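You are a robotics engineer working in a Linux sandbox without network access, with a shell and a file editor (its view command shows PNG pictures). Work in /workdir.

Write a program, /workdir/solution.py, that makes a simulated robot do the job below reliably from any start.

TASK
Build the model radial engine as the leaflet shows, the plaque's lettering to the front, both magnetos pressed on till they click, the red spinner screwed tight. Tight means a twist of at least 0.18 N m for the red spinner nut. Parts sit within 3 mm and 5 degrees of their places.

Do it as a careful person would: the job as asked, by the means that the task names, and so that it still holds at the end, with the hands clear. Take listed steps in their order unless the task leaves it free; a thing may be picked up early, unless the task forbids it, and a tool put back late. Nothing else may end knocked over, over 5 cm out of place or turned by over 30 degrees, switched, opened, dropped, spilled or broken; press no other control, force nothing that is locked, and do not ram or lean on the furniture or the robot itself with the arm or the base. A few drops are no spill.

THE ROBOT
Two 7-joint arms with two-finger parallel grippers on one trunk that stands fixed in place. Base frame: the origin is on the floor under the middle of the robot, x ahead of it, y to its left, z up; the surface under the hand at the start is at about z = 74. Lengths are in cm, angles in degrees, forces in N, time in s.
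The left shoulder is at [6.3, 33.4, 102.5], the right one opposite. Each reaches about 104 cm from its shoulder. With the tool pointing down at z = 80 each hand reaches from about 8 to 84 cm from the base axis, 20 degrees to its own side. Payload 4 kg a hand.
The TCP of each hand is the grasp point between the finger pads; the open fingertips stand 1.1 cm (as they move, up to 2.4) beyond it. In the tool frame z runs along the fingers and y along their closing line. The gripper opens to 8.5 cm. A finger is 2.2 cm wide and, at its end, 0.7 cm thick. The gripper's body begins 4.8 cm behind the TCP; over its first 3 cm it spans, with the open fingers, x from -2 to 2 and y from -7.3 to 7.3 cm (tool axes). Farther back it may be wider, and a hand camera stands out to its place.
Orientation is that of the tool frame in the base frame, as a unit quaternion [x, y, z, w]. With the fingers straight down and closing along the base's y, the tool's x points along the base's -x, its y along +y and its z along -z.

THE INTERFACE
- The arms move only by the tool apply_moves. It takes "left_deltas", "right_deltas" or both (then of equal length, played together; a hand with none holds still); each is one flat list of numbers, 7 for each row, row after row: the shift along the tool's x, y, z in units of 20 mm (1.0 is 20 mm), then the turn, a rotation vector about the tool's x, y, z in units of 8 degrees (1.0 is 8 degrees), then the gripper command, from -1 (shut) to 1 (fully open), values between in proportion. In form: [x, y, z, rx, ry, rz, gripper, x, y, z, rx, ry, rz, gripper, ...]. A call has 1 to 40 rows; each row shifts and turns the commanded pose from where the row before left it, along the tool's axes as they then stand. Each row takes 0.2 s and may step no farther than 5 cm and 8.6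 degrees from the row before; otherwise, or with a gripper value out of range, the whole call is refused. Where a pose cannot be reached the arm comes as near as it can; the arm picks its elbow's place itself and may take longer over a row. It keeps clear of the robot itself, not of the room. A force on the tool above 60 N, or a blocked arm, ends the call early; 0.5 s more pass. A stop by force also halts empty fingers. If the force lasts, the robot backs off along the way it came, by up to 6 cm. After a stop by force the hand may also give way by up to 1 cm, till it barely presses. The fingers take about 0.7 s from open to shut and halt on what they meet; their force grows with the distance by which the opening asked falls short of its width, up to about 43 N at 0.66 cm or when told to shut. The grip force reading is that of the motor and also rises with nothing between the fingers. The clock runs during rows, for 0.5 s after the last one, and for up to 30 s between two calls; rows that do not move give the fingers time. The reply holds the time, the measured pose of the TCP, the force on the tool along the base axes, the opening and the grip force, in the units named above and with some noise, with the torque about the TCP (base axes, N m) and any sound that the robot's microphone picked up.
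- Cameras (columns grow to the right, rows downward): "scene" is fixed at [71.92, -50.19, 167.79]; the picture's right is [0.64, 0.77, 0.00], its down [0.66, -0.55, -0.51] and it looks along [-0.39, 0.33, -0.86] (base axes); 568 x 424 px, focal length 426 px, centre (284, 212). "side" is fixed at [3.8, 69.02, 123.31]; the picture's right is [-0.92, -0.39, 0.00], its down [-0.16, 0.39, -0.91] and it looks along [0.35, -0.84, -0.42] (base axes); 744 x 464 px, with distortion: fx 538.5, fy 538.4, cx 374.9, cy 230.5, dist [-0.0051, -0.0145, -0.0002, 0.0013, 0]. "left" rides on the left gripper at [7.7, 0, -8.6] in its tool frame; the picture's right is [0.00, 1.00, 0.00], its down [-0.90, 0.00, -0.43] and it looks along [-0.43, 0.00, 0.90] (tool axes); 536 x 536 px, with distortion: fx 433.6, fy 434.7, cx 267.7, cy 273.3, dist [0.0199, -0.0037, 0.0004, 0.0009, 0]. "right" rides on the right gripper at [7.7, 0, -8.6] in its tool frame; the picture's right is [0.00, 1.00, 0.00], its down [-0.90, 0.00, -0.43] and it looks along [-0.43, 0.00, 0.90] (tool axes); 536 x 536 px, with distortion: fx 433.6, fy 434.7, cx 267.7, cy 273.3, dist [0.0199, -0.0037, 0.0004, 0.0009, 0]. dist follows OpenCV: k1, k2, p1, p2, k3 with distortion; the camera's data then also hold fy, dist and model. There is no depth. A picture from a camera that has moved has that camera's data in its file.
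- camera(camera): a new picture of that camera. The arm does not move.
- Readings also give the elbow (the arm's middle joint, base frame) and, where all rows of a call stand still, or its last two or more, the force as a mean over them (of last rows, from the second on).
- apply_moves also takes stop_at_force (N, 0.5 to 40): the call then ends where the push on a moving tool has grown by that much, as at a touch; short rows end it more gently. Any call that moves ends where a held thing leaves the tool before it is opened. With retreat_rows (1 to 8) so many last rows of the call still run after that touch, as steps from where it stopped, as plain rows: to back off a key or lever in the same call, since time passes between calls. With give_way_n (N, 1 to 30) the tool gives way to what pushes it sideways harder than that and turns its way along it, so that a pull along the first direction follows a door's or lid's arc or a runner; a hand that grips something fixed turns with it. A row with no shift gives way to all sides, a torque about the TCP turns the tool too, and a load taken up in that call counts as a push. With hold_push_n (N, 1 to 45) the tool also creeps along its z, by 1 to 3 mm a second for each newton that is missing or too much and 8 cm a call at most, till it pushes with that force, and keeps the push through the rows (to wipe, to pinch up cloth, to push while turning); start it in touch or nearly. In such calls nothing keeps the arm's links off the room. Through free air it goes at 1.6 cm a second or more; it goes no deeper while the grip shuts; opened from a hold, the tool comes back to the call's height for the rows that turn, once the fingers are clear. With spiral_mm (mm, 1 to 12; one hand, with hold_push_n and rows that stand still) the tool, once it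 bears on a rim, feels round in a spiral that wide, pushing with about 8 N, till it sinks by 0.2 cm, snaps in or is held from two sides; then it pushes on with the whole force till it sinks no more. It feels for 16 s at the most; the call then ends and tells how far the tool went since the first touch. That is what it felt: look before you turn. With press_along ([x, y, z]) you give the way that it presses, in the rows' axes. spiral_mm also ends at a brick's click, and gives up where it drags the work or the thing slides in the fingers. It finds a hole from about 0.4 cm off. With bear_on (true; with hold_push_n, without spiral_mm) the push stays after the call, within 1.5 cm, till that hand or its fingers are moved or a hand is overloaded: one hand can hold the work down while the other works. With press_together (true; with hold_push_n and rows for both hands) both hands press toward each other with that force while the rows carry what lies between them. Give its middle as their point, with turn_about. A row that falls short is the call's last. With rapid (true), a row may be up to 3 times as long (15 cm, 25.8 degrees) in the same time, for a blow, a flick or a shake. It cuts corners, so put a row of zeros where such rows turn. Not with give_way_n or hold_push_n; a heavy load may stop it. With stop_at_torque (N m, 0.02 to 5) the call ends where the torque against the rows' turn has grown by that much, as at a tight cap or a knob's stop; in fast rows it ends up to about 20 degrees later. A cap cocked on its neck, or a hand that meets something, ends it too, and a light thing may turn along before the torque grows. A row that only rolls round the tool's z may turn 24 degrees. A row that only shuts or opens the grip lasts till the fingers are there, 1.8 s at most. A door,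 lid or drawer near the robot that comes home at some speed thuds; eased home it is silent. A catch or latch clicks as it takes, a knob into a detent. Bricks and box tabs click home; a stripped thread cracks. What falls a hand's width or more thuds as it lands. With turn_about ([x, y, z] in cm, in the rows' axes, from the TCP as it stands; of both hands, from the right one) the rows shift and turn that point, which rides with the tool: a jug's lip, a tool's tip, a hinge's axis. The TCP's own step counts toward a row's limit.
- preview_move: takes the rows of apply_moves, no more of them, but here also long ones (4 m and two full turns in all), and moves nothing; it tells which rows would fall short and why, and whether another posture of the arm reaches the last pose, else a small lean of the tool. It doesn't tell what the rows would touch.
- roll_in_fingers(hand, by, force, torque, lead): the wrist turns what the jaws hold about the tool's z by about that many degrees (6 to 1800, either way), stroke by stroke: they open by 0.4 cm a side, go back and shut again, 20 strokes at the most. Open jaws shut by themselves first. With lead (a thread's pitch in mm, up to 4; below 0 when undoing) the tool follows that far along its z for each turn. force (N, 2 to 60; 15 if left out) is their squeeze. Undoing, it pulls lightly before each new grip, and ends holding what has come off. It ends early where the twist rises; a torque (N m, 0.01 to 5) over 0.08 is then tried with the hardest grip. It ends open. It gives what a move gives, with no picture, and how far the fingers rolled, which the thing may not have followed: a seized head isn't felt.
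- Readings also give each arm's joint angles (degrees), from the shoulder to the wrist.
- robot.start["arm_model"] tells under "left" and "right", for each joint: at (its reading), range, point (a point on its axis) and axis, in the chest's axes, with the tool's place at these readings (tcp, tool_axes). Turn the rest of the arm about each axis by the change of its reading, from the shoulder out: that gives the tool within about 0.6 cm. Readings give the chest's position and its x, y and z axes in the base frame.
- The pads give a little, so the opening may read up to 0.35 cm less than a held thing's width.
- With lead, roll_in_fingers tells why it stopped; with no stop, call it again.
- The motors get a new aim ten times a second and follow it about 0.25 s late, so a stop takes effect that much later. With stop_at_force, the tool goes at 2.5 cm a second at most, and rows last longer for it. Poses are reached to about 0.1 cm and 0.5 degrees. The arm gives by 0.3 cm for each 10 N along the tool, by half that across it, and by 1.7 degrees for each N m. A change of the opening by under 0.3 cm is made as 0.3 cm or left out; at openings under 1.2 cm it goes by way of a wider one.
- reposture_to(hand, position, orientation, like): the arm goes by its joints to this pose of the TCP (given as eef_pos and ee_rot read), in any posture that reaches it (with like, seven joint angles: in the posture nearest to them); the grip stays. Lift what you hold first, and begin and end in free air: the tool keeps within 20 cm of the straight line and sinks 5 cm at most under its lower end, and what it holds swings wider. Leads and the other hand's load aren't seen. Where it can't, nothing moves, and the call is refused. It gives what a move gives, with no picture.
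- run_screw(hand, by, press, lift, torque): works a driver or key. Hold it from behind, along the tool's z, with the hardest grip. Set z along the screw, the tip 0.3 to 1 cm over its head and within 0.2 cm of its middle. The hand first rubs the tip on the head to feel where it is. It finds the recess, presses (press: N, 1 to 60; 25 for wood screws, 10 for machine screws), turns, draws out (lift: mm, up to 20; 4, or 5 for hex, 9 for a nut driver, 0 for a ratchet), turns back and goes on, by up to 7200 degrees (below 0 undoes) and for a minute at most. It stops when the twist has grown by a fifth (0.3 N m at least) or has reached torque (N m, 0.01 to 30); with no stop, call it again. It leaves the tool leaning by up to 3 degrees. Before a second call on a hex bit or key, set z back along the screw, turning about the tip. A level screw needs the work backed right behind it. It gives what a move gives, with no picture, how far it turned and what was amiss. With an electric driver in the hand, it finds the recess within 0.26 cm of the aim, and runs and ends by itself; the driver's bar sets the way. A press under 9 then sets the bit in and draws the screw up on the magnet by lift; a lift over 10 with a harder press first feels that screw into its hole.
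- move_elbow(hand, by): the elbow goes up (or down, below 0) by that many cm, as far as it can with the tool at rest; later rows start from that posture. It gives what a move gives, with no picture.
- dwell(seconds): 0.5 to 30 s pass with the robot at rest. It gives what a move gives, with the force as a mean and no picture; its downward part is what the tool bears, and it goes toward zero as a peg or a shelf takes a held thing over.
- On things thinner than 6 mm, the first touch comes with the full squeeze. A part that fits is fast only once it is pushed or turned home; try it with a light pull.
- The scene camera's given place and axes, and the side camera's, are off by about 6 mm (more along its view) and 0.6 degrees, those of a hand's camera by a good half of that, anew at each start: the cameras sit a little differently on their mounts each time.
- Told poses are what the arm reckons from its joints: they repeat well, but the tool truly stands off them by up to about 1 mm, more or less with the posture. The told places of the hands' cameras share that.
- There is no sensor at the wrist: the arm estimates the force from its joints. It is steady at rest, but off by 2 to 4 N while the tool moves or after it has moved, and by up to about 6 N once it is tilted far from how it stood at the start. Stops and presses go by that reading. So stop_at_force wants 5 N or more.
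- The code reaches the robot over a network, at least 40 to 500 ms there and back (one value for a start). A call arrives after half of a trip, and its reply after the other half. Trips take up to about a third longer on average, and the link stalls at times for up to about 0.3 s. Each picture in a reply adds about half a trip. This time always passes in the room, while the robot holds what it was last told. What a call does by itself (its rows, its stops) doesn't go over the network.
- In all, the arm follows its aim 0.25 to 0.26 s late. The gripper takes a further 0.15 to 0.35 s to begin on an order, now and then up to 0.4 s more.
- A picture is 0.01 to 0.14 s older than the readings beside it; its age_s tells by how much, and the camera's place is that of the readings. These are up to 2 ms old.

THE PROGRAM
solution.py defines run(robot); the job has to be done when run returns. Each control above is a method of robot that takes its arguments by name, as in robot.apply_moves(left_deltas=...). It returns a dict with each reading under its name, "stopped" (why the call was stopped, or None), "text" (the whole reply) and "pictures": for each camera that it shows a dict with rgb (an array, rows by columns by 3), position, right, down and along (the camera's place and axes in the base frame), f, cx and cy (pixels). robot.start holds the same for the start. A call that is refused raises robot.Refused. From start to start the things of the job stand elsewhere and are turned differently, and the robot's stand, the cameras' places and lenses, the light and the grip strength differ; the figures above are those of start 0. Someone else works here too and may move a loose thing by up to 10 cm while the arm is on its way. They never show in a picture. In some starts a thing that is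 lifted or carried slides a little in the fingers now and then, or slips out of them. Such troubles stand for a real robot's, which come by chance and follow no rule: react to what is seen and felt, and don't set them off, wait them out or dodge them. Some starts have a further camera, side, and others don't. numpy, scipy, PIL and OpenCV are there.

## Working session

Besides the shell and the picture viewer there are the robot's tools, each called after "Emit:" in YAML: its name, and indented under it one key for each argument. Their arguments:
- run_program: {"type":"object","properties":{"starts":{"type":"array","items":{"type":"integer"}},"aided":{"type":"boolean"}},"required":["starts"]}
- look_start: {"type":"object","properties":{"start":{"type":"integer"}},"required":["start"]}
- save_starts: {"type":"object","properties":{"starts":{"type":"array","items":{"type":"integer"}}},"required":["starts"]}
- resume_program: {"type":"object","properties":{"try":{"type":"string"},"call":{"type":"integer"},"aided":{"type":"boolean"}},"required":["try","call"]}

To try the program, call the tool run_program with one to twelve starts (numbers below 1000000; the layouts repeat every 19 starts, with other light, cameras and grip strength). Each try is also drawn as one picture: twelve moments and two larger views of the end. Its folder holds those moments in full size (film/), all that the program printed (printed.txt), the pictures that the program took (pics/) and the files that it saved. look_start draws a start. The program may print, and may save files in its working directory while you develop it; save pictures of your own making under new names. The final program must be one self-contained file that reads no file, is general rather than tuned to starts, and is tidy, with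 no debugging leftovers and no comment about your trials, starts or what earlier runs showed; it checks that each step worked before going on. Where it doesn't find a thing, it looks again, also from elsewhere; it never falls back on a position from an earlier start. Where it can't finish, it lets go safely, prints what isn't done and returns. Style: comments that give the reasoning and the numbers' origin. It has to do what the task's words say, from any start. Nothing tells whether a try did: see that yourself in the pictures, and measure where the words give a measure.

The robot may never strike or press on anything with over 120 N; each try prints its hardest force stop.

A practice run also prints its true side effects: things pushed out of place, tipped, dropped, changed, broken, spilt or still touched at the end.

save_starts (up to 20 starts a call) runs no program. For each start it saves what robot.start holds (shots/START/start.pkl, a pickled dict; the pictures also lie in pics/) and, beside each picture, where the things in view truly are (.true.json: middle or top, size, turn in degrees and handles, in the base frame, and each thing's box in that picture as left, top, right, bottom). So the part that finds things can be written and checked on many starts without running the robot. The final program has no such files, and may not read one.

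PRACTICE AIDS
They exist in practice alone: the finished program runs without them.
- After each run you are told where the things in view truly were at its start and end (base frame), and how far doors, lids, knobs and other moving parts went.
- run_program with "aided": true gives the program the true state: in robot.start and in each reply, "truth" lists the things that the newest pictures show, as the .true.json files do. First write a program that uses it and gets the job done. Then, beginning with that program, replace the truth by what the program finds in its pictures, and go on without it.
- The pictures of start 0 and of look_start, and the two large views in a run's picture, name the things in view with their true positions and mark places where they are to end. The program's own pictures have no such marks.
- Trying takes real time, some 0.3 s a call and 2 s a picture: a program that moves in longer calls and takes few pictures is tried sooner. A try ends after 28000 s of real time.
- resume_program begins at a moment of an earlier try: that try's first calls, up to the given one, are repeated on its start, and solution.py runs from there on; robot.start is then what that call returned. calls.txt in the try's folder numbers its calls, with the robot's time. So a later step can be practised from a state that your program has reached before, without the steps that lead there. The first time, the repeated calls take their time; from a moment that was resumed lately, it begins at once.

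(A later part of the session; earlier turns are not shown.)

```bash
cd /workdir && cat src/p50_hand.py src/p60_plan.py
```

```text
# ---------------------------------------------------------------------------
# Moving an arm
# ---------------------------------------------------------------------------

TRAVEL = BENCH + SHAFT_TOP + 6.5  # at this height of the TCP, what hangs 4.5 cm below it clears the shaft
PARK = np.array([38, 44, TRAVEL + 6])  # of the left hand, off to its own side; the right one's is opposite
TOUCH = 6  # N; the force reading wanders by up to 4 N while the arm moves


class Trouble(Exception):
    """A step did not work."""


class Lost(Trouble):
    """A part has gone missing near a place."""

    def __init__(self, why, place):
        super().__init__(why)
        self.place = place


def grip_command(gap):
    """From -1 (shut) to 1 (8.5 cm)."""
    return float(np.clip(gap / 4.25 - 1, -1, 1))


def attitude(yaw, lean=(0, 0, 0)):
    """Fingers down and the camera facing this bearing, then leaned by a level rotation vector."""
    return rot(lean) @ rot(UP * yaw) @ np.diag([-1.0, 1, -1])


def yaw_and_lean(T):
    """The inverse of attitude."""
    lean = swing(-UP, T[:3, 2])
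    return bearing(rot(-lean) @ -T[:3, 0]), lean


def viewpoint(target, distance, yaw, slant=CAMERA_SLANT):
    """The tool pose from which the camera looks at the target, this far from straight down."""
    R = attitude(yaw, flat(yaw - 90) * (slant - CAMERA_SLANT))
    return pose(target - R @ apply(CAMERA, UP * distance), R)


class Hand:
    """One arm with its gripper and camera."""

    def __init__(self, robot, side):
        self.robot, self.side = robot, side
        self.sign = 1 if side == "left" else -1
        model = robot.start["arm_model"][side]
        joints = np.array(model["point"])
        self.shoulder = np.array(robot.start["chest position"]) + [*joints[0, :2], joints[1, 2]]
        self.upper, self.fore = norm(joints[3] - joints[1]), norm(joints[5] - joints[3])
        self.neck = norm(model["tcp"] - joints[5])  # from the wrist to the TCP
        self.mount = Mount()
        self.command = 1.0  # to the gripper
        self.carried = None  # the part in the fingers, with its pose in the tool's frame
        self.load = 0.0  # its width
        self.heard = ""
        self.read(robot.start)

    def read(self, reply):
        """Keep this arm's readings from a reply."""
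        self.reply = reply
        self.T = pose(reply[self.side + "_eef_pos"], Rotation.from_quat(reply[self.side + "_ee_rot"]).as_matrix())
        self.gap = reply[self.side + "_finger_gap"]
        self.force = np.array(reply[self.side + "_wrist_force"])
        self.joints = reply[self.side + "_joint angles"]
        self.heard += "".join(line for line in reply["text"].splitlines() if "heard" in line)
        return reply

    def arm(self, T):
        """Wrist and elbow for tool poses, with the elbow as high as it goes."""
        wrist = T[..., :3, 3] - self.neck * T[..., :3, 2]
        line, length = unit(wrist - self.shoulder), norm(wrist - self.shoulder, axis=-1, keepdims=True)
        along = np.clip((self.upper ** 2 - self.fore ** 2 + length ** 2) / (2 * length), 0, self.upper)
        across = np.sqrt(self.upper ** 2 - along ** 2) * unit(UP - line * line[..., 2:])
        return wrist, self.shoulder + along * line + across

    def posture(self, T):
        """The arm's bearing and tilt, the bends of elbow and wrist, the wrist's swivel and the last joint's twist."""
        wrist, elbow = self.arm(T)
        upper, fore = elbow - self.shoulder, wrist - elbow
        hinge = np.cross(T[..., :3, 2], fore)
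        twist = np.degrees(np.arctan2((hinge * T[..., :3, 0]).sum(-1), (hinge * T[..., :3, 1]).sum(-1)))
        return (bearing(upper + fore), angle(upper, UP), angle(upper, fore), angle(fore, T[..., :3, 2]),
                angle(hinge, np.cross(upper + fore, UP)), twist)

    def strain(self, T):
        """A cost that rises near the stops of elbow (2, 145), wrist (117) and last joint (175); inf out of reach."""
        _, _, elbow, bend, swivel, twist = self.posture(T)
        spare = np.min([elbow - 16, 142.5 - elbow, 114 - bend, bend * np.cos(np.radians(swivel)) - 8], axis=0)
        return np.where(spare > 0, 3 / (3 + np.abs(spare)) + 0.1 * (twist / 180) ** 2 + (twist / 175) ** 24, np.inf)

    def eased(self, T):
        """The pose, leaned toward or away from the shoulder as little as it takes to reach it."""
        axis = unit(np.cross(T[:3, 3] - self.shoulder, UP))
        leans = (turned(T, axis * a) for a in sorted(range(-60, 61, 3), key=abs))
        return next((lean for lean in leans if np.isfinite(self.strain(lean))), T)

    def rows(self, poses, step, unwind):
        """Rows through the poses. They start from the measured pose, which takes out what the last move left."""
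        rows, here, twist = [], self.T, self.sign * self.joints[6]
        for goal in poses:
            start, (yaw0, lean0), (yaw1, lean1) = here, yaw_and_lean(here), yaw_and_lean(goal)
            spin = wrap(yaw1 - yaw0)
            twist += wrap(self.posture(goal)[0] - self.posture(start)[0]) - spin
            twist += wrap(self.posture(goal)[-1] - twist)
            if goal is unwind:  # go round the other way where the short way meets the last joint's stop
                spin, twist = spin + twist - wrap(twist), wrap(twist)
            n = int(max(apart(start, goal) / step, (abs(spin) + norm(lean1 - lean0)) / 8.4)) + 1
            for f in np.arange(1, n + 1) / n:
                there = pose(start[:3, 3] + f * (goal[:3, 3] - start[:3, 3]),
                             attitude(yaw0 + f * spin, lean0 + f * (lean1 - lean0)))
                delta = inv(here) @ there
                rows.append([*delta[:3, 3] / 2, *rotvec(delta) / 8, self.command])
                here = there
        return rows

    def still(self, count):
        """Rows that give arm and fingers time."""
        return [[0] * 6 + [self.command]] * count

    def play(self, rows, **options):
        """Returns why the move was stopped, or None."""
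        for i in range(0, len(rows), 40):
            deltas = {self.side + "_deltas": [float(x) for row in rows[i:i + 40] for x in row]}
            if self.read(self.robot.apply_moves(**deltas, **options))["stopped"]:
                break
        if self.carried and (self.gap < max(self.load - 0.8, self.load / 3) or "left the tool" in self.reply["text"]):
            self.carried = None
            raise Lost("it slipped out of the fingers", self.T[:3, 3])
        return self.reply["stopped"]

    def feel(self, *poses, step=0.5, force=TOUCH):
        """Move until something is touched; tells whether it was."""
        return bool(self.play(self.rows(poses, step, None) + self.still(1), stop_at_force=force))

    def elbow_drift(self):
        """Where the elbow is, from its highest place."""
        return self.reply[self.side + "_elbow"] - self.arm(self.T)[1]

    def go(self, *poses, step=4.8, unwind=None):
        """Move through free air, in legs of about a quarter turn at most."""
        rows = self.rows(poses, step, unwind) + self.still(1)
        for leg in np.array_split(rows, len(rows) // 13 + 1):
            # The elbow swings aside by 0.09 cm for each degree that the hand turns, and at 20 cm it may meet a wall.
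            outward = self.sign * self.elbow_drift()[1]
            if outward > max(2, 11 - 0.09 * self.sign * 8 * leg[:, 5].sum()):
                with contextlib.suppress(self.robot.Refused):
                    self.read(self.robot.move_elbow(hand=self.side, by=20))
            stopped = self.play(leg)
            if stopped:
                raise Trouble(stopped)

    def raised(self, T):
        """The pose, lifted until hand and load clear everything on the bench."""
        low = apply(T, self.carried.hull)[:, 2].min() + 4.5 if self.carried else np.inf
        return self.eased(shifted(T, UP * max(0, TRAVEL - min(T[2, 3], low))))

    def travel(self, *way, gap=None):
        """Up, across above everything on the bench, and warily down along the way, with the fingers set to the gap."""
        over = self.raised(way[0])
        self.go(self.raised(self.T), over, unwind=over)
        if gap:
            self.command = grip_command(gap)
        if abs(self.joints[2]) > 30 or norm(self.elbow_drift()) > 9 or apart(self.T, over) > 1:
            # The plans count on the elbow being up; left to itself, the shoulder drifts toward its stops.
            heading, tilt, elbow, bend, _, twist = (float(a) for a in self.posture(over))
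            with contextlib.suppress(self.robot.Refused):
                self.read(self.robot.reposture_to(
                    hand=self.side, position=over[:3, 3].tolist(),
                    orientation=Rotation.from_matrix(over[:3, :3]).as_quat().tolist(),
                    like=[-self.sign * heading, tilt, 0, elbow, 0, bend, self.sign * twist]))
        if (gap or apart(over, way[-1]) > 0.1) and self.feel(*way, force=10):
            raise Trouble("the hand touched something on its way down")

    def park(self):
        place = pose(PARK * [1, self.sign, 1], attitude(60 * self.sign))
        if apart(self.T, place) > 3:
            self.travel(place)

    def open_to(self, gap):
        self.command, self.carried = grip_command(gap), None
        self.play(self.still(3))

    def close_slowly(self, gap):
        self.command = grip_command(gap)
        self.play([[0] * 6 + [grip_command(width)] for width in span(self.gap, gap, 0.4)] + self.still(3))

    def picture(self):
        return View(self.robot.camera(camera=self.side)["pictures"][self.side], self.mount, self.T, self.gap)


# ---------------------------------------------------------------------------
# Choosing a grip that suits both where a part lies and where it is to go.
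# Costs only rank the choices that are possible; 1 is about the worth of a
# deep grip over one with the very fingertips.
# ---------------------------------------------------------------------------

# Where the pads may pinch each part: middle, closing axis, width, and a cost for the less good ones.
PINCHES = {
    "plaque": [((0, 0, 1.7), Y, 5.6, 0), ((0, 0, 2.0), X, 0.3, 1.2)],
    "cylinder": [((1.97, 0, 0), Y, 2.28, 0), ((2.1, 0, 0), Y, 2.28, 0), ((4.1, 0, 0), Y, 2.54, 1.2),  # fins, fins, head
                 ((3, 0, 0.3), X, 6.0, 0.5), ((2.3, 0, 0.15), UP, 2.58, 1.5)],
    "cam gear": [((0, 0, 0.42), X, 3.8, 0)],
    "front cover": [((0, 0, 1.15), flat(a), 7.2, 0) for a in range(0, 180, 15)],
    "magneto": [((0, 0, 1.2), X, 1.8, 0)],
    "nose case": [((0, 0, 0.5), X, 3.04, 0)],
    "thrust collar": [((0, 0, 0.55), X, 2.0, 0), ((0.4, 0, 0.5), UP, 1.0, 1.5)],
    "propeller": [((0, 0, 0.8), flat(a), 2.84, abs(a) / 40) for a in (0, -20, 20)],
    "hub plate": [((0, 0, 0.44), X, 2.8, 0), ((0.6, 0, 0.4), UP, 0.8, 1.5)],
    "spinner": [((0, 0, 0.5), X, 2.8, 0)]}
# With the hand pitched by 27 degrees its camera looks straight down on the part and on its seat.
PITCHED = ("cylinder", "cam gear", "front cover")

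# spin: which of its like turns the thing is taken to have; held: its pose in the tool's frame; aside: the step
# that takes it out from under the engine; seat: in the stand's frame, or None where it is only set down.
Plan = collections.namedtuple("Plan", "cost hand thing spin held width aside goal seat")


def opening(width):
    """The gap that leaves 0.4 cm on each side of a part."""
    return max(width + 0.8, 1.3)  # under 1.2 cm the fingers would go by way of a wider opening


def spins(name):
    """The turns about its own axis that leave a part as it was."""
    count = 24 if name in ROUND else 2 if name in ("front cover", "propeller") else 1
    return np.array([turn(UP * 360 * k / count) for k in range(count)])


@functools.lru_cache(None)
def grips(name):
    """All ways to hold a part: its poses in the tool's frame, their widths and their costs."""
    found = []
    for (middle, axis, width, cost), flip in itertools.product(PINCHES[name], (1, -1)[:1 + (len(spins(name)) == 1)]):
        down = Y if axis is UP else -UP
        pinch = pose(middle, np.c_[np.cross(flip * axis, down), flip * axis, down])
        pads = grid(span(-1.22, 1.22, 0.5), [-width / 2, width / 2], fingertip(width) - span(0, 3.8, 0.2))
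        for pitch in range(-180, 180, 6):
            pitched = pinch @ turn(Y * pitch)
            unhandy = min(((pitch - 27 * (name in PITCHED)) / 45) ** 2, 0.6)
            if name == "cylinder" and axis is Y:  # the camera should see the flange, and not from behind the shaft
                unhandy += 1.3 if pinch[0, 0] > 0.5 else 0.9 * (pitch < 10)
            # A pitched pad may hold the part near its low corner; depth is how far the tips reach past the middle.
            holds = list(itertools.product((0, -0.7, 0.7), (0, 0.12, 0.24, 0.37, 0.5, 0.65, 0.8)))
            if name == "plaque" and axis is Y:  # the very corners are all that it offers when it lies flat
                holds += [(-1.06, 0.04), (1.06, 0.04)]
            for aside, depth in holds:
                held = inv(pitched @ pose([aside, 0, depth - fingertip(width)]))
                # On the edge of a wider place a pad would have only one point of contact.
                if SHAPES[name].distance_at(held, pads).min() > -0.02:
                    found.append((held, width, cost + unhandy + 0.6 * abs(aside) + 0.8 / (depth + 0.45)))
    return tuple(np.array(column) for column in zip(*found))


def quick_cost(hand, tools, widths, floor=BENCH):
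    """The part of a pose's cost that needs no look at the things around it. One row of tools for each width."""
    tips = tools[..., :3, 3] + tools[..., :3, 2] * fingertip(widths)[:, None, None]
    sag = 1.1 * np.abs(tools[..., 2, 0]) + (widths[:, None] / 2 + 0.7) * np.abs(tools[..., 2, 1])
    lean = angle(tools[..., :3, 2], -UP)
    possible = (lean < 67) & (np.abs(tools[..., 2, 1]) < 0.62) & (tips[..., 2] - sag > floor)
    wrist = hand.arm(tools)[0]
    for point, other, room in ((tips, PARK, 23), (wrist, PARK, 23), (wrist, np.abs(hand.shoulder), 15)):
        possible &= norm(point[..., :2] - other[:2] * [1, -hand.sign], axis=-1) > room  # for the other, parked arm
    cost = np.full(lean.shape, np.inf)
    across = np.maximum(-hand.sign * tips[..., 1] - 3, 0)  # each hand keeps to its own side where it can
    awkward = (lean / 55) ** 4 + 3 * tools[..., 2, 1] ** 2 + 0.08 * across
    cost[possible] = hand.strain(tools[possible]) + awkward[possible]
    return cost


def crowding(bench, tool, width, thing, held, asides):
    """The cost of how near the hand comes to other things at a pose and on its way up, and that way's step aside."""
    hand = apply(tool, hand_points(width, opening(width)))
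    margin = np.r_[np.zeros(len(hand) - len(BODY)), np.full(len(BODY), 0.35)]

    def room(points):
        ground = np.min([points[:, 2] - BENCH, *(board.distance(points) for board in bench.boards)], axis=0)
        return np.minimum(bench.room(points, thing), ground + 0.1)  # the fingertips may graze the ground
    if (room(hand) - margin).min() < 0.1 or thing.shape.distance_at(held, BODY).min() < 0.3:
        return np.inf, None
    least = min((room(hand + UP * height) - margin).min() for height in (0.6, 1.8, 3))
    risk = max(bench.beyond(hand)[2].max() - 12, 0)  # a wall stands some 30 cm to the right of the boards
    load = np.r_[hand, apply(tool @ held, thing.shape.hull)]
    away = unit((tool - bench.stand.T)[:3, 3] * [1, 1, 0])
    for aside in asides if least > 0.1 and risk < 11 else ():
        way = [UP * 3 + away * aside * f for f in (0.5, 1)] + [UP * height + away * aside for height in (7, 11, 15, 19)]
        if all(bench.stand.distance((load if len(asides) > 1 else hand) + shift).min() > 0.3 for shift in way):
            return 1.5 * max(0, 1 - least / 0.7) ** 2 + 0.3 * risk + 0.1 * aside, away * aside
    return np.inf, None


def way_in(bench, thing, tool, width):
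    """A low way toward the middle of the boards: a part is not raised high beside the bench's edge."""
    load = np.r_[apply(tool, hand_points(width, opening(width))), thing.hull, apply(thing.T, thing.shape.edges[:, :3])]
    middles = np.array([board.middle for board in bench.boards])
    inward = (np.clip(thing.middle, middles.min(0), middles.max(0)) - thing.middle) * [1, 1, 0]
    if norm(inward) <= 4:
        return None
    heights = (1.4, 3, 5) if thing.middle[0] <= bench.front + 6 else (3, 5)  # over a board, a flat part, any part
    limit = max(np.max(bench.beyond(load)), 0)
    for share, height, veer in itertools.product((1, 0.7, 0.4), heights, (0, 25, -25, 50, -50)):
        shift = rot(UP * veer) @ inward * share
        way = [UP * height + shift * f for f in span(0, 1, 1 / norm(shift))[1:]]
        way += [UP * z + shift for z in span(height, 20, 2)]
        if shift[0] * inward[0] >= 0 and np.max(bench.beyond(load + shift)) <= limit and all(
                bench.room(load + step, thing).min() > 0.6 for step in way):
            return [UP * height, UP * height + shift]
    return None


def plan_move(bench, hand, thing, goals, straight=False):
    """The cheapest way for a hand to take a thing to one of the goals (pose, cost, seat), or None.

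    Costs start as lower bounds; the dearer check for room is made only on the choice that is cheapest so far.
    """
    helds, widths, costs = grips(thing.name)
    turns = spins(thing.name)
    places = thing.T @ turns, np.array([goal[0] for goal in goals])
    tools = places[0] @ inv(helds)[:, None]
    taking = quick_cost(hand, tools, widths, thing.hull[:, 2].min()) + costs[:, None]
    # A try counts against all grips that point and close within 25 degrees of it, and two rule them out.
    failures = sum(np.abs((tools * tool)[..., :3, 1:3].sum(-2)).min(-1) > 0.9 for tool in thing.tried)
    taking += np.where(failures > 1, np.inf, 0.8 * failures)
    usable = np.isfinite(taking).any(1)
    if straight:  # the part's axis on the tool's, so that the wrist can turn it
        usable &= (helds[:, 2, 2] < -0.999) & (np.abs(helds[:, 0, 3]) < 0.01)
    helds, widths = helds[usable], widths[usable]
    if not (usable.any() and goals):
        return None
    tables = taking[usable], quick_cost(hand, places[1] @ inv(helds)[:, None], widths) + [goal[1] for goal in goals]
    totals, checked = tables[0].min(1) + tables[1].min(1), {}
    while np.isfinite(totals.min()) and len(checked) < 6000:
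        g = totals.argmin()
        choice = [(end, g, tables[end][g].argmin()) for end in (0, 1)]  # taking it, and leaving it
        unchecked = [key for key in choice if key not in checked]
        if not unchecked:
            spin, (goal, _, seat) = turns[choice[0][2]], goals[choice[1][2]]
            return Plan(totals[g], hand, thing, spin, helds[g], widths[g], checked[choice[0]], goal, seat)
        end, _, k = unchecked[0]
        tool, asides = places[end][k] @ inv(helds[g]), (0,) if end else (0, 4, 8)
        cost, checked[end, g, k] = crowding(bench, tool, widths[g], thing, helds[g], asides)
        tables[end][g, k] += cost
        totals[g] = tables[0][g].min() + tables[1][g].min()
    return None


def cheapest(plans):
    return min(filter(None, plans), key=lambda plan: plan.cost, default=None)


def seat_goals(bench, name):
    """The goals at which a part is on one of its empty seats."""
    return [(bench.stand.T @ seat @ spin, 0, seat) for seat in bench.seats[name] for spin in spins(name)]


def plan_fitting(bench, hands, thing):
    """Straight from where it lies to its seat."""
    goals = seat_goals(bench, thing.name)
    return cheapest(plan_move(bench, hand, thing, goals, straight=thing.name == "spinner") for hand in hands)


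def free_spots(bench, hands, thing):
    """A few level places on or between the boards with room around them, and their costs."""
    places = grid(np.arange(bench.front + 8, 80, 1.5), np.arange(-50, 50, 1.5), [0])
    places = places[np.max(bench.beyond(places), axis=0) < -4]
    places[:, 2] = bench.ground(places)
    radius = min(thing.shape.radius, 4)
    rim = places[:, None] + flat(np.arange(0, 360, 30.0)) * (radius + 0.7)
    room = np.min([bench.room(rim + UP * height, thing).min(1) for height in (0.6, 8.5)], axis=0)
    far = np.max([norm((places - hand.shoulder)[:, :2], axis=1) for hand in hands], axis=0)
    near = np.min([norm((places - hand.shoulder)[:, :2], axis=1) for hand in hands], axis=0)
    # From 36 to 58 cm off its shoulder, a hand can take a part from any side.
    cost = 0.4 * np.maximum(4 - room, 0) + 0.08 * np.maximum(far - 58, 0) + 0.08 * np.maximum(36 - near, 0)
    uneven = np.ptp(bench.ground(rim), axis=1) > 0
    cost[uneven | (room < 0.5) | (bench.room(places + UP * 0.6, thing) < radius * 0.7)] = np.inf
    spots = []
    while len(spots) < 4 and np.isfinite(cost.min()):
        spots.append((places[cost.argmin()], cost.min()))
        cost[norm(places - spots[-1][0], axis=1) < 9] = np.inf
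    return spots


def spot_goals(bench, thing, spots, ways):
    """The goals at which the thing rests on one of the spots in one of these ways."""
    goals = []
    for (spot, cost), way, yaw in itertools.product(spots, ways, range(0, 360, 30)):
        T = pose(spot, rot(UP * yaw) @ way) @ pose(-thing.shape.middle)
        T = shifted(T, -UP * bench.height(thing.shape, T))
        if bench.room(apply(T, thing.shape.hull), thing).min() > 1:
            goals.append((T, cost, None))
    return goals


def plan_setting_down(bench, hands, thing, out_of_the_way=None):
    """To a free spot, and as nearly upright as one grip allows, so that a second grip can do better."""
    spots = [spot for spot in free_spots(bench, hands, thing)
             if out_of_the_way is None or norm(spot[0] - out_of_the_way.middle) > 10]
    # Let go at up to 28 degrees, a part drops onto its foot. One that lies on its back goes by way of its side.
    stages = [(0,), (-14, 14), (-28, 28), (-90, 90)] if thing.tilt > 45 else [(0,)]
    for ways in [rests(rolls) for rolls in stages] + [[thing.T[:3, :3]]]:
        goals = spot_goals(bench, thing, spots, ways)
        for _ in range(4):
            plan = cheapest(plan_move(bench, hand, thing, goals) for hand in hands)
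            if not plan:
                break
            after = Thing(thing.name, plan.goal)
            if out_of_the_way or after.tilt > 5 or plan_fitting(bench.but(thing), hands, after):
                return plan
            goals = [goal for goal in goals if norm(goal[0] - plan.goal) > 4]
    return None


def redirect(bench, plan, goals):
    """The plan with the cheapest of these goals that suits the grip it has, or None."""
    tools = np.array([goal[0] for goal in goals]).reshape(-1, 4, 4) @ inv(plan.held)
    costs = quick_cost(plan.hand, tools[None], np.array([plan.width]))[0] + [goal[1] for goal in goals]
    for k in np.argsort(costs)[:np.isfinite(costs).sum()]:
        if np.isfinite(crowding(bench, tools[k], plan.width, plan.thing, plan.held, (0,))[0]):
            return plan._replace(goal=goals[k][0], seat=goals[k][2])
    return None
```

Emit:
run_program:
  starts: [3801,3803,3804,3806,3807,3808,3809]

```text
start 3801: the program ran to its end; ended at 1879 s after 701 calls; force stops 0; side effects: none; picture: runs/030_start3801/film.png
truly, at the start (base frame, cm): engine stand middle [41.1, -1.4, 83.9], turned 130.0 degrees; engine cylinder middle [33.7, 24.7, 76.3], turned -73.0 degrees; engine cylinder middle [26.6, 24.2, 76.2], turned -8.0 degrees; engine cylinder middle [25.6, 18.7, 76.2], turned 19.0 degrees; engine cylinder middle [33.6, 40.5, 75.3], turned -33.0 degrees; engine cylinder middle [40.6, 26.8, 76.3], turned 17.0 degrees; engine cylinder middle [25.6, 37.9, 76.1], turned -102.0 degrees; engine cylinder middle [34.3, 32.4, 76.3], turned -176.0 degrees; brass plaque middle [47.6, 19.5, 76.2], turned -90.0 degrees; cam gear middle [45.4, -30.8, 75.6], turned 90.0 degrees; front cover middle [43.8, -20.4, 76.3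], turned -88.0 degrees; nose case middle [44.4, -36.7, 76.0], turned -88.0 degrees; thrust collar middle [31.6, -18.0, 75.4], turned 115.0 degrees; wooden propeller middle [52.1, -27.6, 75.6], turned -88.0 degrees; hub plate middle [27.4, -27.6, 75.3], turned 81.0 degrees; magneto middle [36.1, -19.6, 76.0], turned -88.0 degrees
truly, at the end (base frame, cm): engine stand middle [41.1, -1.4, 83.9], turned 130.0 degrees; engine cylinder middle [34.7, -6.8, 83.3], turned -140.0 degrees; engine cylinder middle [41.8, 2.6, 83.3], turned 66.0 degrees; engine cylinder middle [45.2, -1.5, 83.3], turned 14.0 degrees; engine cylinder middle [44.1, -6.6, 83.3], turned -37.0 degrees; engine cylinder middle [39.4, -9.0, 83.3], turned -89.0 degrees; engine cylinder middle [33.4, -1.7, 83.3], turned 168.0 degrees; engine cylinder middle [36.5, 2.5, 83.3], turned 117.0 degrees; brass plaque middle [47.0, 3.5, 77.3], turned 130.0 degrees; cam gear middle [39.3, -2.9, 85.3], turned 145.0 degrees; front cover middle [39.3, -2.9, 86.0], turned -50.0 degrees; nose case middle [39.3, -2.9, 88.5], turned 35.0 degrees; thrust collar middle [39.3, -2.9, 90.1], turned 130.0 degrees; wooden propeller middle [39.3, -2.9, 91.3], turned -50.0 degrees; hub plate middle [39.3, -2.9, 92.4], turned -175.0 degrees; magneto middle [40.9, -4.9, 87.6], turned -159.0 degrees
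The engine is built.

start 3803: the program ran to its end; ended at 2477 s after 890 calls; force stops 0; side effects: engine cylinder on the floor; picture: runs/030_start3803/film.png
truly, at the start (base frame, cm): engine stand middle [58.2, -4.1, 83.9], turned -101.0 degrees; engine cylinder middle [42.3, 10.5, 76.1], turned 124.0 degrees; engine cylinder middle [52.7, 11.6, 76.3], turned 21.0 degrees; engine cylinder middle [42.1, 21.7, 76.3], turned 67.0 degrees; engine cylinder middle [45.3, 27.9, 76.3], turned 177.0 degrees; engine cylinder middle [50.1, 20.0, 76.3], turned 82.0 degrees; engine cylinder middle [57.6, 22.3, 76.3], turned 71.0 degrees; engine cylinder middle [55.5, 30.6, 76.3], turned 114.0 degrees; brass plaque middle [60.7, 17.3, 76.2], turned -96.0 degrees; cam gear middle [59.0, -28.5, 75.6], turned -89.0 degrees; front cover middle [58.9, -19.5, 76.3], turned -89.0 degrees; nose case middle [59.0, -35.8, 76.0], turned -89.0 degrees; thrust collar middle [48.1, -29.7, 75.4], turned 65.0 degrees; wooden propeller middle [67.0, -26.9, 75.6], turned -89.0 degrees; hub plate middle [39.7, -19.1, 75.0], turned -37.0 degrees; magneto middle [51.2, -18.5, 76.0], turned -89.0 degrees
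truly, at the end (base frame, cm): engine stand middle [58.2, -4.1, 83.9], turned -101.0 degrees; engine cylinder middle [63.3, -9.9, 83.3], turned -63.0 degrees; engine cylinder middle [58.1, -10.1, 83.3], turned -114.0 degrees; engine cylinder middle [60.4, 1.5, 83.3], turned 92.0 degrees; engine cylinder middle [65.2, -0.6, 83.3], turned 40.0 degrees; engine cylinder middle [54.7, -6.0, 83.3], turned -166.0 degrees; engine cylinder middle [1.1, 30.1, 1.3], turned -44.0 degrees; engine cylinder middle [55.7, -0.9, 83.3], turned 143.0 degrees; brass plaque middle [50.8, -2.6, 77.3], turned -101.0 degrees; cam gear middle [59.0, -28.5, 75.6], turned -89.0 degrees; front cover middle [58.9, -19.5, 76.3], turned -89.0 degrees; nose case middle [59.0, -35.8, 76.0], turned -89.0 degrees; thrust collar middle [48.1, -29.7, 75.4], turned 65.0 degrees; wooden propeller middle [67.0, -26.9, 75.6], turned -89.0 degrees; hub plate middle [39.7, -19.1, 75.0], turned -37.0 degrees; magneto middle [51.2, -18.5, 76.0], turned -89.0 degrees
cylinder: it slipped out of the fingers
cylinder: it slipped out of the fingers
cylinder: it is not to be seen
cylinder: it is no longer where it was
cylinder: it is no longer where it was
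cylinder: it is no longer where it was
cylinder: it is no longer where it was
cylinder: it is no longer where it was
cylinder: it is no longer where it was
cylinder: it is no longer where it was
cylinder: it is no longer where it was
cylinder: it is not to be seen
Stopped: the cylinder could not be fitted. Not fitted: 1 cylinder, 1 cam gear, 1 front cover, 2 magneto, 1 nose case, 1 thrust collar, 1 propeller, 1 hub plate, 1 spinner.

start 3804: the program ran to its end; ended at 1911 s after 680 calls; force stops 0; side effects: none; picture: runs/030_start3804/film.png
truly, at the start (base frame, cm): engine stand middle [49.1, -11.3, 83.9], turned 106.0 degrees; engine cylinder middle [38.3, 11.1, 75.4], turned 92.0 degrees; engine cylinder middle [44.2, 3.1, 76.3], turned -22.0 degrees; engine cylinder middle [46.6, 21.4, 76.3], turned 140.0 degrees; engine cylinder middle [53.5, 23.4, 76.3], turned 98.0 degrees; engine cylinder middle [56.2, 9.5, 76.3], turned -125.0 degrees; engine cylinder middle [62.9, 18.3, 76.3], turned 177.0 degrees; engine cylinder middle [49.8, 11.0, 76.3], turned 96.0 degrees; brass plaque middle [62.6, 9.5, 76.2], turned -90.0 degrees; cam gear middle [55.7, -39.5, 75.6], turned 85.0 degrees; front cover middle [58.3, -29.5, 76.3], turned -90.0 degrees; nose case middle [59.3, -46.6, 76.0], turned 88.0 degrees; thrust collar middle [50.9, -39.5, 75.4], turned -93.0 degrees; wooden propeller middle [70.2, -47.4, 75.5], turned 121.0 degrees; hub plate middle [44.1, -27.1, 75.3], turned 105.0 degrees; magneto middle [50.6, -28.5, 76.0], turned -90.0 degrees
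truly, at the end (base frame, cm): engine stand middle [49.1, -11.3, 83.9], turned 106.0 degrees; engine cylinder middle [49.8, -17.3, 83.3], turned -61.0 degrees; engine cylinder middle [44.5, -17.6, 83.3], turned -112.0 degrees; engine cylinder middle [46.5, -5.9, 83.3], turned 93.0 degrees; engine cylinder middle [52.8, -13.0, 83.3], turned -10.0 degrees; engine cylinder middle [41.9, -8.5, 83.3], turned 145.0 degrees; engine cylinder middle [41.0, -13.6, 83.3], turned -164.0 degrees; engine cylinder middle [51.3, -8.0, 83.3], turned 42.0 degrees; brass plaque middle [56.5, -9.2, 77.3], turned 106.0 degrees; cam gear middle [46.8, -12.0, 85.3], turned 105.0 degrees; front cover middle [46.8, -12.0, 86.0], turned -74.0 degrees; nose case middle [46.9, -12.0, 88.5], turned -165.0 degrees; thrust collar middle [46.9, -12.0, 90.1], turned -59.0 degrees; wooden propeller middle [46.8, -12.0, 91.3], turned -74.0 degrees; hub plate middle [46.9, -12.0, 92.4], turned -128.0 degrees; magneto middle [46.1, -9.5, 87.6], turned 17.0 degrees
cylinder: it is no longer where it was
hub plate: no way to grip it
The engine is built.

start 3806: the program ran to its end; ended at 1870 s after 699 calls; force stops 0; side effects: none; picture: runs/030_start3806/film.png
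truly, at the start (base frame, cm): engine stand middle [46.8, -5.0, 83.9], turned 84.0 degrees; engine cylinder middle [32.2, 24.2, 76.3], turned 18.0 degrees; engine cylinder middle [35.3, 33.0, 75.9], turned 65.0 degrees; engine cylinder middle [29.0, 8.5, 76.1], turned 39.0 degrees; engine cylinder middle [42.9, 33.6, 75.9], turned -132.0 degrees; engine cylinder middle [45.0, 19.0, 76.3], turned 81.0 degrees; engine cylinder middle [45.5, 6.3, 76.3], turned -1.0 degrees; engine cylinder middle [45.5, 26.8, 76.3], turned 1.0 degrees; brass plaque middle [52.6, 14.5, 76.2], turned -90.0 degrees; cam gear middle [44.8, -33.0, 75.6], turned -62.0 degrees; front cover middle [52.3, -22.3, 76.3], turned -104.0 degrees; nose case middle [48.3, -40.8, 76.0], turned -90.0 degrees; thrust collar middle [29.2, -43.5, 75.0], turned -55.0 degrees; wooden propeller middle [58.2, -43.8, 75.6], turned 112.0 degrees; hub plate middle [30.3, -19.9, 75.3], turned 44.0 degrees; magneto middle [40.6, -23.5, 76.0], turned -90.0 degrees
truly, at the end (base frame, cm): engine stand middle [46.8, -4.9, 83.9], turned 84.0 degrees; engine cylinder middle [38.4, -4.1, 83.3], turned 174.0 degrees; engine cylinder middle [50.1, -2.6, 83.3], turned 20.0 degrees; engine cylinder middle [49.5, -7.9, 83.3], turned -32.0 degrees; engine cylinder middle [45.1, -10.7, 83.3], turned -83.0 degrees; engine cylinder middle [41.1, 0.4, 83.3], turned 123.0 degrees; engine cylinder middle [46.4, 1.0, 83.3], turned 71.0 degrees; engine cylinder middle [40.2, -9.0, 83.3], turned -135.0 degrees; brass plaque middle [54.4, -5.8, 77.3], turned 84.0 degrees; cam gear middle [44.4, -4.7, 85.3], turned 122.0 degrees; front cover middle [44.4, -4.7, 86.0], turned 84.0 degrees; nose case middle [44.4, -4.7, 88.5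], turned -10.0 degrees; thrust collar middle [44.4, -4.7, 90.1], turned 96.0 degrees; wooden propeller middle [44.4, -4.7, 91.3], turned -96.0 degrees; hub plate middle [44.4, -4.7, 92.4], turned 61.0 degrees; magneto middle [44.1, -7.2, 87.6], turned 158.0 degrees
cylinder: it binds in its slot
The engine is built.

start 3807: the program ran to its end; ended at 2000 s after 699 calls; force stops 0; side effects: none; picture: runs/030_start3807/film.png
truly, at the start (base frame, cm): engine stand middle [52.0, -9.1, 83.9], turned -84.0 degrees; engine cylinder middle [60.3, 7.0, 76.3], turned -178.0 degrees; engine cylinder middle [40.0, 19.0, 76.3], turned 0.0 degrees; engine cylinder middle [51.6, 4.4, 75.4], turned -175.0 degrees; engine cylinder middle [52.3, 11.8, 76.3], turned 144.0 degrees; engine cylinder middle [40.9, 9.7, 76.3], turned -136.0 degrees; engine cylinder middle [34.6, 33.6, 75.3], turned -162.0 degrees; engine cylinder middle [46.7, 25.3, 76.3], turned 113.0 degrees; brass plaque middle [57.6, 14.5, 76.2], turned -90.0 degrees; cam gear middle [53.1, -34.5, 75.6], turned -177.0 degrees; front cover middle [52.7, -24.1, 76.3], turned -88.0 degrees; nose case middle [53.4, -40.4, 76.0], turned -88.0 degrees; thrust collar middle [35.7, -44.0, 75.4], turned -135.0 degrees; wooden propeller middle [65.3, -35.1, 75.3], turned -89.0 degrees; hub plate middle [43.9, -41.8, 75.3], turned 27.0 degrees; magneto middle [43.4, -24.0, 76.0], turned -28.0 degrees
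truly, at the end (base frame, cm): engine stand middle [52.1, -9.1, 83.9], turned -84.0 degrees; engine cylinder middle [52.4, -3.2, 83.3], turned 109.0 degrees; engine cylinder middle [48.7, -6.8, 83.3], turned 161.0 degrees; engine cylinder middle [58.7, -13.1, 83.3], turned -45.0 degrees; engine cylinder middle [53.7, -14.9, 83.3], turned -97.0 degrees; engine cylinder middle [57.7, -3.7, 83.3], turned 58.0 degrees; engine cylinder middle [60.4, -8.2, 83.3], turned 6.0 degrees; engine cylinder middle [49.3, -12.1, 83.3], turned -148.0 degrees; brass plaque middle [44.5, -10.0, 77.3], turned -84.0 degrees; cam gear middle [54.4, -8.8, 85.3], turned 41.0 degrees; front cover middle [54.4, -8.9, 86.0], turned 96.0 degrees; nose case middle [54.4, -8.9, 88.5], turned 6.0 degrees; thrust collar middle [54.5, -8.8, 90.1], turned -88.0 degrees; wooden propeller middle [54.4, -8.9, 91.3], turned -83.0 degrees; hub plate middle [54.5, -8.9, 92.4], turned 62.0 degrees; magneto middle [54.7, -11.4, 87.6], turned -130.0 degrees
The engine is built.

start 3808: the program ran to its end; ended at 2476 s after 819 calls; force stops 0; side effects: none; picture: runs/030_start3808/film.png
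truly, at the start (base frame, cm): engine stand middle [35.3, -4.0, 83.9], turned 92.0 degrees; engine cylinder middle [35.4, 30.2, 76.2], turned -102.0 degrees; engine cylinder middle [26.5, 21.2, 76.3], turned -115.0 degrees; engine cylinder middle [29.3, 6.4, 76.3], turned -15.0 degrees; engine cylinder middle [44.5, 22.5, 76.3], turned -147.0 degrees; engine cylinder middle [50.3, 9.7, 76.3], turned 126.0 degrees; engine cylinder middle [44.2, 31.3, 76.3], turned -173.0 degrees; engine cylinder middle [37.2, 20.6, 76.3], turned 65.0 degrees; brass plaque middle [46.1, 14.0, 76.2], turned -91.0 degrees; cam gear middle [42.6, -30.4, 75.6], turned 163.0 degrees; front cover middle [43.3, -21.6, 76.3], turned 127.0 degrees; nose case middle [43.3, -40.8, 76.0], turned -90.0 degrees; thrust collar middle [28.7, -26.4, 75.4], turned -71.0 degrees; wooden propeller middle [57.8, -38.1, 75.1], turned -138.0 degrees; hub plate middle [25.1, -41.3, 75.3], turned 26.0 degrees; magneto middle [35.6, -23.5, 76.0], turned -90.0 degrees
truly, at the end (base frame, cm): engine stand middle [35.2, -4.0, 83.9], turned 93.0 degrees; engine cylinder middle [34.5, -9.9, 83.3], turned -75.0 degrees; engine cylinder middle [38.4, -6.5, 83.3], turned -23.0 degrees; engine cylinder middle [38.2, -1.2, 83.3], turned 28.0 degrees; engine cylinder middle [33.9, 1.9, 83.3], turned 80.0 degrees; engine cylinder middle [26.8, -4.4, 83.3], turned -177.0 degrees; engine cylinder middle [29.3, -9.0, 83.3], turned -126.0 degrees; engine cylinder middle [28.9, 0.5, 83.3], turned 131.0 degrees; brass plaque middle [42.9, -3.6, 77.3], turned 93.0 degrees; cam gear middle [32.9, -4.1, 85.3], turned -148.0 degrees; front cover middle [32.8, -4.1, 86.0], turned -87.0 degrees; nose case middle [32.9,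 -4.1, 88.5], turned -8.0 degrees; thrust collar middle [32.9, -4.1, 90.1], turned -23.0 degrees; wooden propeller middle [32.9, -4.1, 91.3], turned -88.0 degrees; hub plate middle [32.8, -4.1, 92.4], turned 139.0 degrees; magneto middle [33.0, -6.6, 87.6], turned 158.0 degrees
cylinder: it binds in its slot
cylinder: it slipped out of the fingers
cylinder: the arm does not get there
cylinder: the arm does not get there
thrust collar: it slipped out of the fingers
The engine is built.

start 3809: the program ran to its end; ended at 1921 s after 707 calls; force stops 0; side effects: none; picture: runs/030_start3809/film.png
truly, at the start (base frame, cm): engine stand middle [62.1, -3.5, 83.9], turned -88.0 degrees; engine cylinder middle [43.8, 24.7, 76.1], turned 23.0 degrees; engine cylinder middle [49.6, 15.8, 76.3], turned -25.0 degrees; engine cylinder middle [49.0, 8.6, 76.3], turned 31.0 degrees; engine cylinder middle [43.1, 34.1, 75.3], turned 32.0 degrees; engine cylinder middle [67.4, 29.2, 76.3], turned -47.0 degrees; engine cylinder middle [73.2, 10.0, 76.3], turned 114.0 degrees; engine cylinder middle [61.5, 7.9, 76.3], turned 35.0 degrees; brass plaque middle [67.6, 14.5, 76.2], turned -90.0 degrees; cam gear middle [67.5, -34.4, 75.6], turned 82.0 degrees; front cover middle [66.0, -25.6, 76.3], turned -91.0 degrees; nose case middle [65.8, -41.9, 76.0], turned -91.0 degrees; thrust collar middle [51.5, -28.7, 75.4], turned -123.0 degrees; wooden propeller middle [73.9, -33.3, 75.6], turned -91.0 degrees; hub plate middle [50.8, -18.6, 74.8], turned 136.0 degrees; magneto middle [58.4, -24.5, 76.0], turned -91.0 degrees
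truly, at the end (base frame, cm): engine stand middle [62.2, -3.5, 83.9], turned -88.0 degrees; engine cylinder middle [68.4, -8.0, 83.3], turned -50.0 degrees; engine cylinder middle [63.4, -9.3, 83.3], turned -101.0 degrees; engine cylinder middle [68.2, 1.4, 83.3], turned 53.0 degrees; engine cylinder middle [70.6, -3.2, 83.3], turned 2.0 degrees; engine cylinder middle [59.0, -0.9, 83.3], turned 156.0 degrees; engine cylinder middle [59.2, -6.2, 83.3], turned -153.0 degrees; engine cylinder middle [63.1, 2.5, 83.3], turned 104.0 degrees; brass plaque middle [54.6, -3.7, 77.3], turned -89.0 degrees; cam gear middle [64.5, -3.4, 85.3], turned 87.0 degrees; front cover middle [64.5, -3.4, 86.0], turned -89.0 degrees; nose case middle [64.6, -3.4, 88.5], turned -13.0 degrees; thrust collar middle [64.5, -3.4, 90.1], turned -90.0 degrees; wooden propeller middle [64.5, -3.4, 91.3], turned -89.0 degrees; hub plate middle [64.6, -3.4, 92.4], turned 78.0 degrees; magneto middle [64.6, -5.9, 87.6], turned 129.0 degrees
The engine is built.
```

```bash
cd /workdir; ls runs/030_start3803 | head; wc -l runs/030_start3803/calls.txt; head -5 runs/030_start3803/calls.txt | cut -c1-400; grep -n -i "left the tool\|thud\|stopped" runs/030_start3803/calls.txt | cut -c1-300 | head -60
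```

```text
calls.txt
film
film.png
pics
printed.txt
solution.py
890 runs/030_start3803/calls.txt
1 2.8 s apply_moves
2 5.2 s reposture_to
3 8.1 s apply_moves
4 8.5 s camera
5 11.0 s apply_moves
```

View /workdir/runs/030_start3803/film.png

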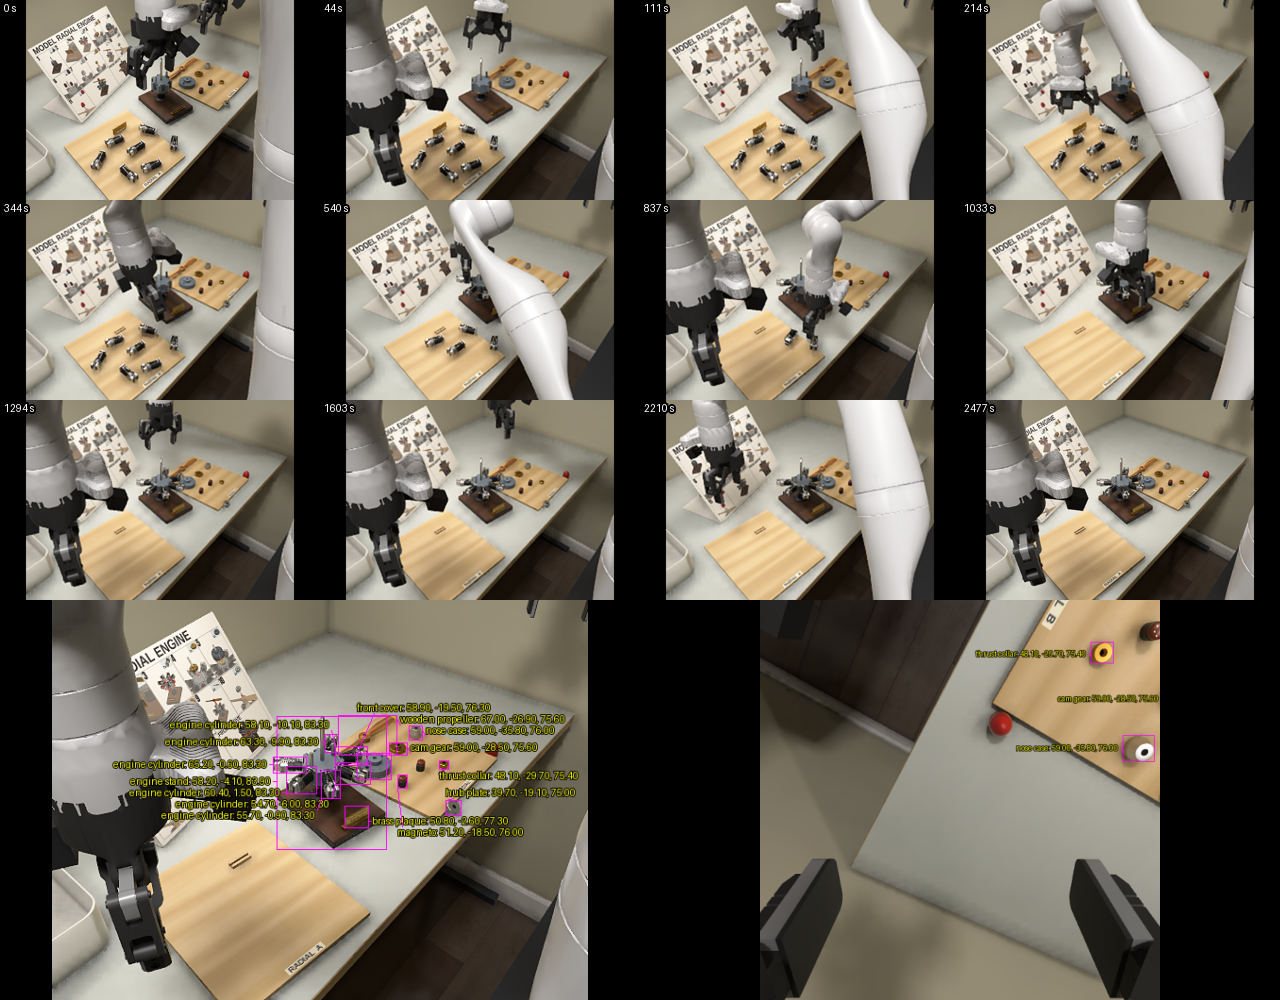

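```bash
cd /workdir && ls runs/030_start3803/pics | wc -l; ls runs/030_start3803/pics | head -12; awk '$2>640 && $2<1120' runs/030_start3803/calls.txt | awk '{printf "%s:%s:%s ", $1,$2,substr($4,1,3)}'; echo; awk '$4=="camera"{n++; if($2>600 && $2<1150) printf "%d:%s(%s) ", n,$2,$1}' runs/030_start3803/calls.txt; cat runs/030_start3803/pics/$(ls runs/030_start3803/pics | grep json | sed -n 20p)
```

```text
542
000_left.json
000_left.png
000_right.json
000_right.png
000_scene.json
000_scene.png
000_side.json
000_side.png
005_left.json
005_left.png
008_left.json
008_left.png
234:644.9:app 235:645.3:cam 236:648.9:app 237:649.3:cam 238:657.6:app 239:659.2:mov 240:662.5:app 241:665.0:rep 242:673.9:app 243:675.2:app 244:675.6:cam 245:678.9:app 246:681.2:app 247:683.1:app 248:686.5:app 249:689.8:app 250:693.0:app 251:695.8:rep 252:696.2:cam 253:698.8:app 254:704.9:app 255:705.4:cam 256:708.1:app 257:713.0:app 258:713.5:cam 259:716.6:app 260:719.6:app 261:721.5:app 262:723.4:app 263:723.9:cam 264:729.7:app 265:732.0:app 266:739.3:app 267:739.7:cam 268:743.2:app 269:743.7:cam 270:752.4:app 271:754.0:mov 272:757.3:app 273:759.8:rep 274:768.9:app 275:770.2:app 276:770.7:cam 277:773.7:app 278:775.8:app 279:777.7:app 280:779.4:app 281:781.3:app 282:784.8:app 283:787.4:app 284:789.5:app 285:789.9:cam 286:792.8:app 287:795.2:app 288:795.6:cam 289:799.1:app 290:799.5:cam 291:803.0:app 292:803.4:cam 293:806.9:app 294:807.3:cam 295:818.7:app 296:821.6:app 297:824.6:app 298:827.2:app 299:829.6:app 300:837.2:app 301:837.6:cam 302:841.2:app 303:841.6:cam 304:850.8:app 305:853.6:app 306:856.1:app 307:859.2:rep 308:868.2:app 309:869.5:app 310:869.9:cam 311:873.2:app 312:875.3:app 313:878.4:app 314:881.4:app 315:884.3:app 316:887.0:app 317:889.7:rep 318:890.1:cam 319:892.8:app 320:898.7:app 321:899.1:cam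 322:901.8:app 323:906.5:app 324:906.9:cam 325:910.0:app 326:912.9:app 327:914.8:app 328:916.8:app 329:917.1:cam 330:924.0:app 331:926.1:app 332:929.1:app 333:936.6:app 334:937.1:cam 335:940.6:app 336:941.0:cam 337:944.5:app 338:944.9:cam 339:948.5:app 340:948.9:cam 341:963.1:app 342:966.2:app 343:969.1:app 344:972.0:app 345:980.9:app 346:982.3:app 347:982.8:cam 348:985.8:app 349:987.9:app 350:989.9:app 351:992.8:app 352:995.7:app 353:998.8:app 354:1000.8:app 355:1003.1:app 356:1004.4:app 357:1007.9:app 358:1011.1:app 359:1014.5:app 360:1014.9:cam 361:1018.5:app 362:1020.6:app 363:1021.0:cam 364:1024.5:app 365:1025.0:cam 366:1028.6:app 367:1029.0:cam 368:1032.5:app 369:1032.9:cam 370:1047.0:app 371:1050.5:app 372:1053.8:app 373:1054.2:cam 374:1057.6:app 375:1060.0:app 376:1063.4:app 377:1066.3:app 378:1066.7:cam 379:1070.2:app 380:1070.6:cam 381:1073.3:app 382:1075.4:app 383:1075.8:cam 384:1078.5:app 385:1080.6:app 386:1081.0:cam 387:1096.4:app 388:1099.1:app 389:1101.9:app 390:1104.6:app 391:1107.5:app 392:1107.9:cam 393:1111.4:app 394:1111.8:cam 395:1115.3:app 396:1115.8:cam 397:1119.3:app 398:1119.7:cam 
60:604.2(220) 61:613.4(223) 62:621.1(226) 63:631.3(231) 64:645.3(235) 65:649.3(237) 66:675.6(244) 67:696.2(252) 68:705.4(255) 69:713.5(258) 70:723.9(263) 71:739.7(267) 72:743.7(269) 73:770.7(276) 74:789.9(285) 75:795.6(288) 76:799.5(290) 77:803.4(292) 78:807.3(294) 79:837.6(301) 80:841.6(303) 81:869.9(310) 82:890.1(318) 83:899.1(321) 84:906.9(324) 85:917.1(329) 86:937.1(334) 87:941.0(336) 88:944.9(338) 89:948.9(340) 90:982.8(347) 91:1014.9(360) 92:1021.0(363) 93:1025.0(365) 94:1029.0(367) 95:1032.9(369) 96:1054.2(373) 97:1066.7(378) 98:1070.6(380) 99:1075.8(383) 100:1081.0(386) 101:1107.9(392) 102:1111.8(394) 103:1115.8(396) 104:1119.7(398) 105:1141.6(404) 106:1145.5(406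) 107:1149.4(408) {"position": [57.39, 6.16, 107.61], "right": [0.9964, -0.0847, 0.0015], "down": [-0.0773, -0.9013, 0.4262], "along": [-0.0347, -0.4249, -0.9046], "f": 433.6, "cx": 267.7, "cy": 273.3, "fy": 434.7, "dist": [0.0199, -0.0037, 0.0004, 0.0009, 0], "model": "radial", "age_s": 0.032}
```

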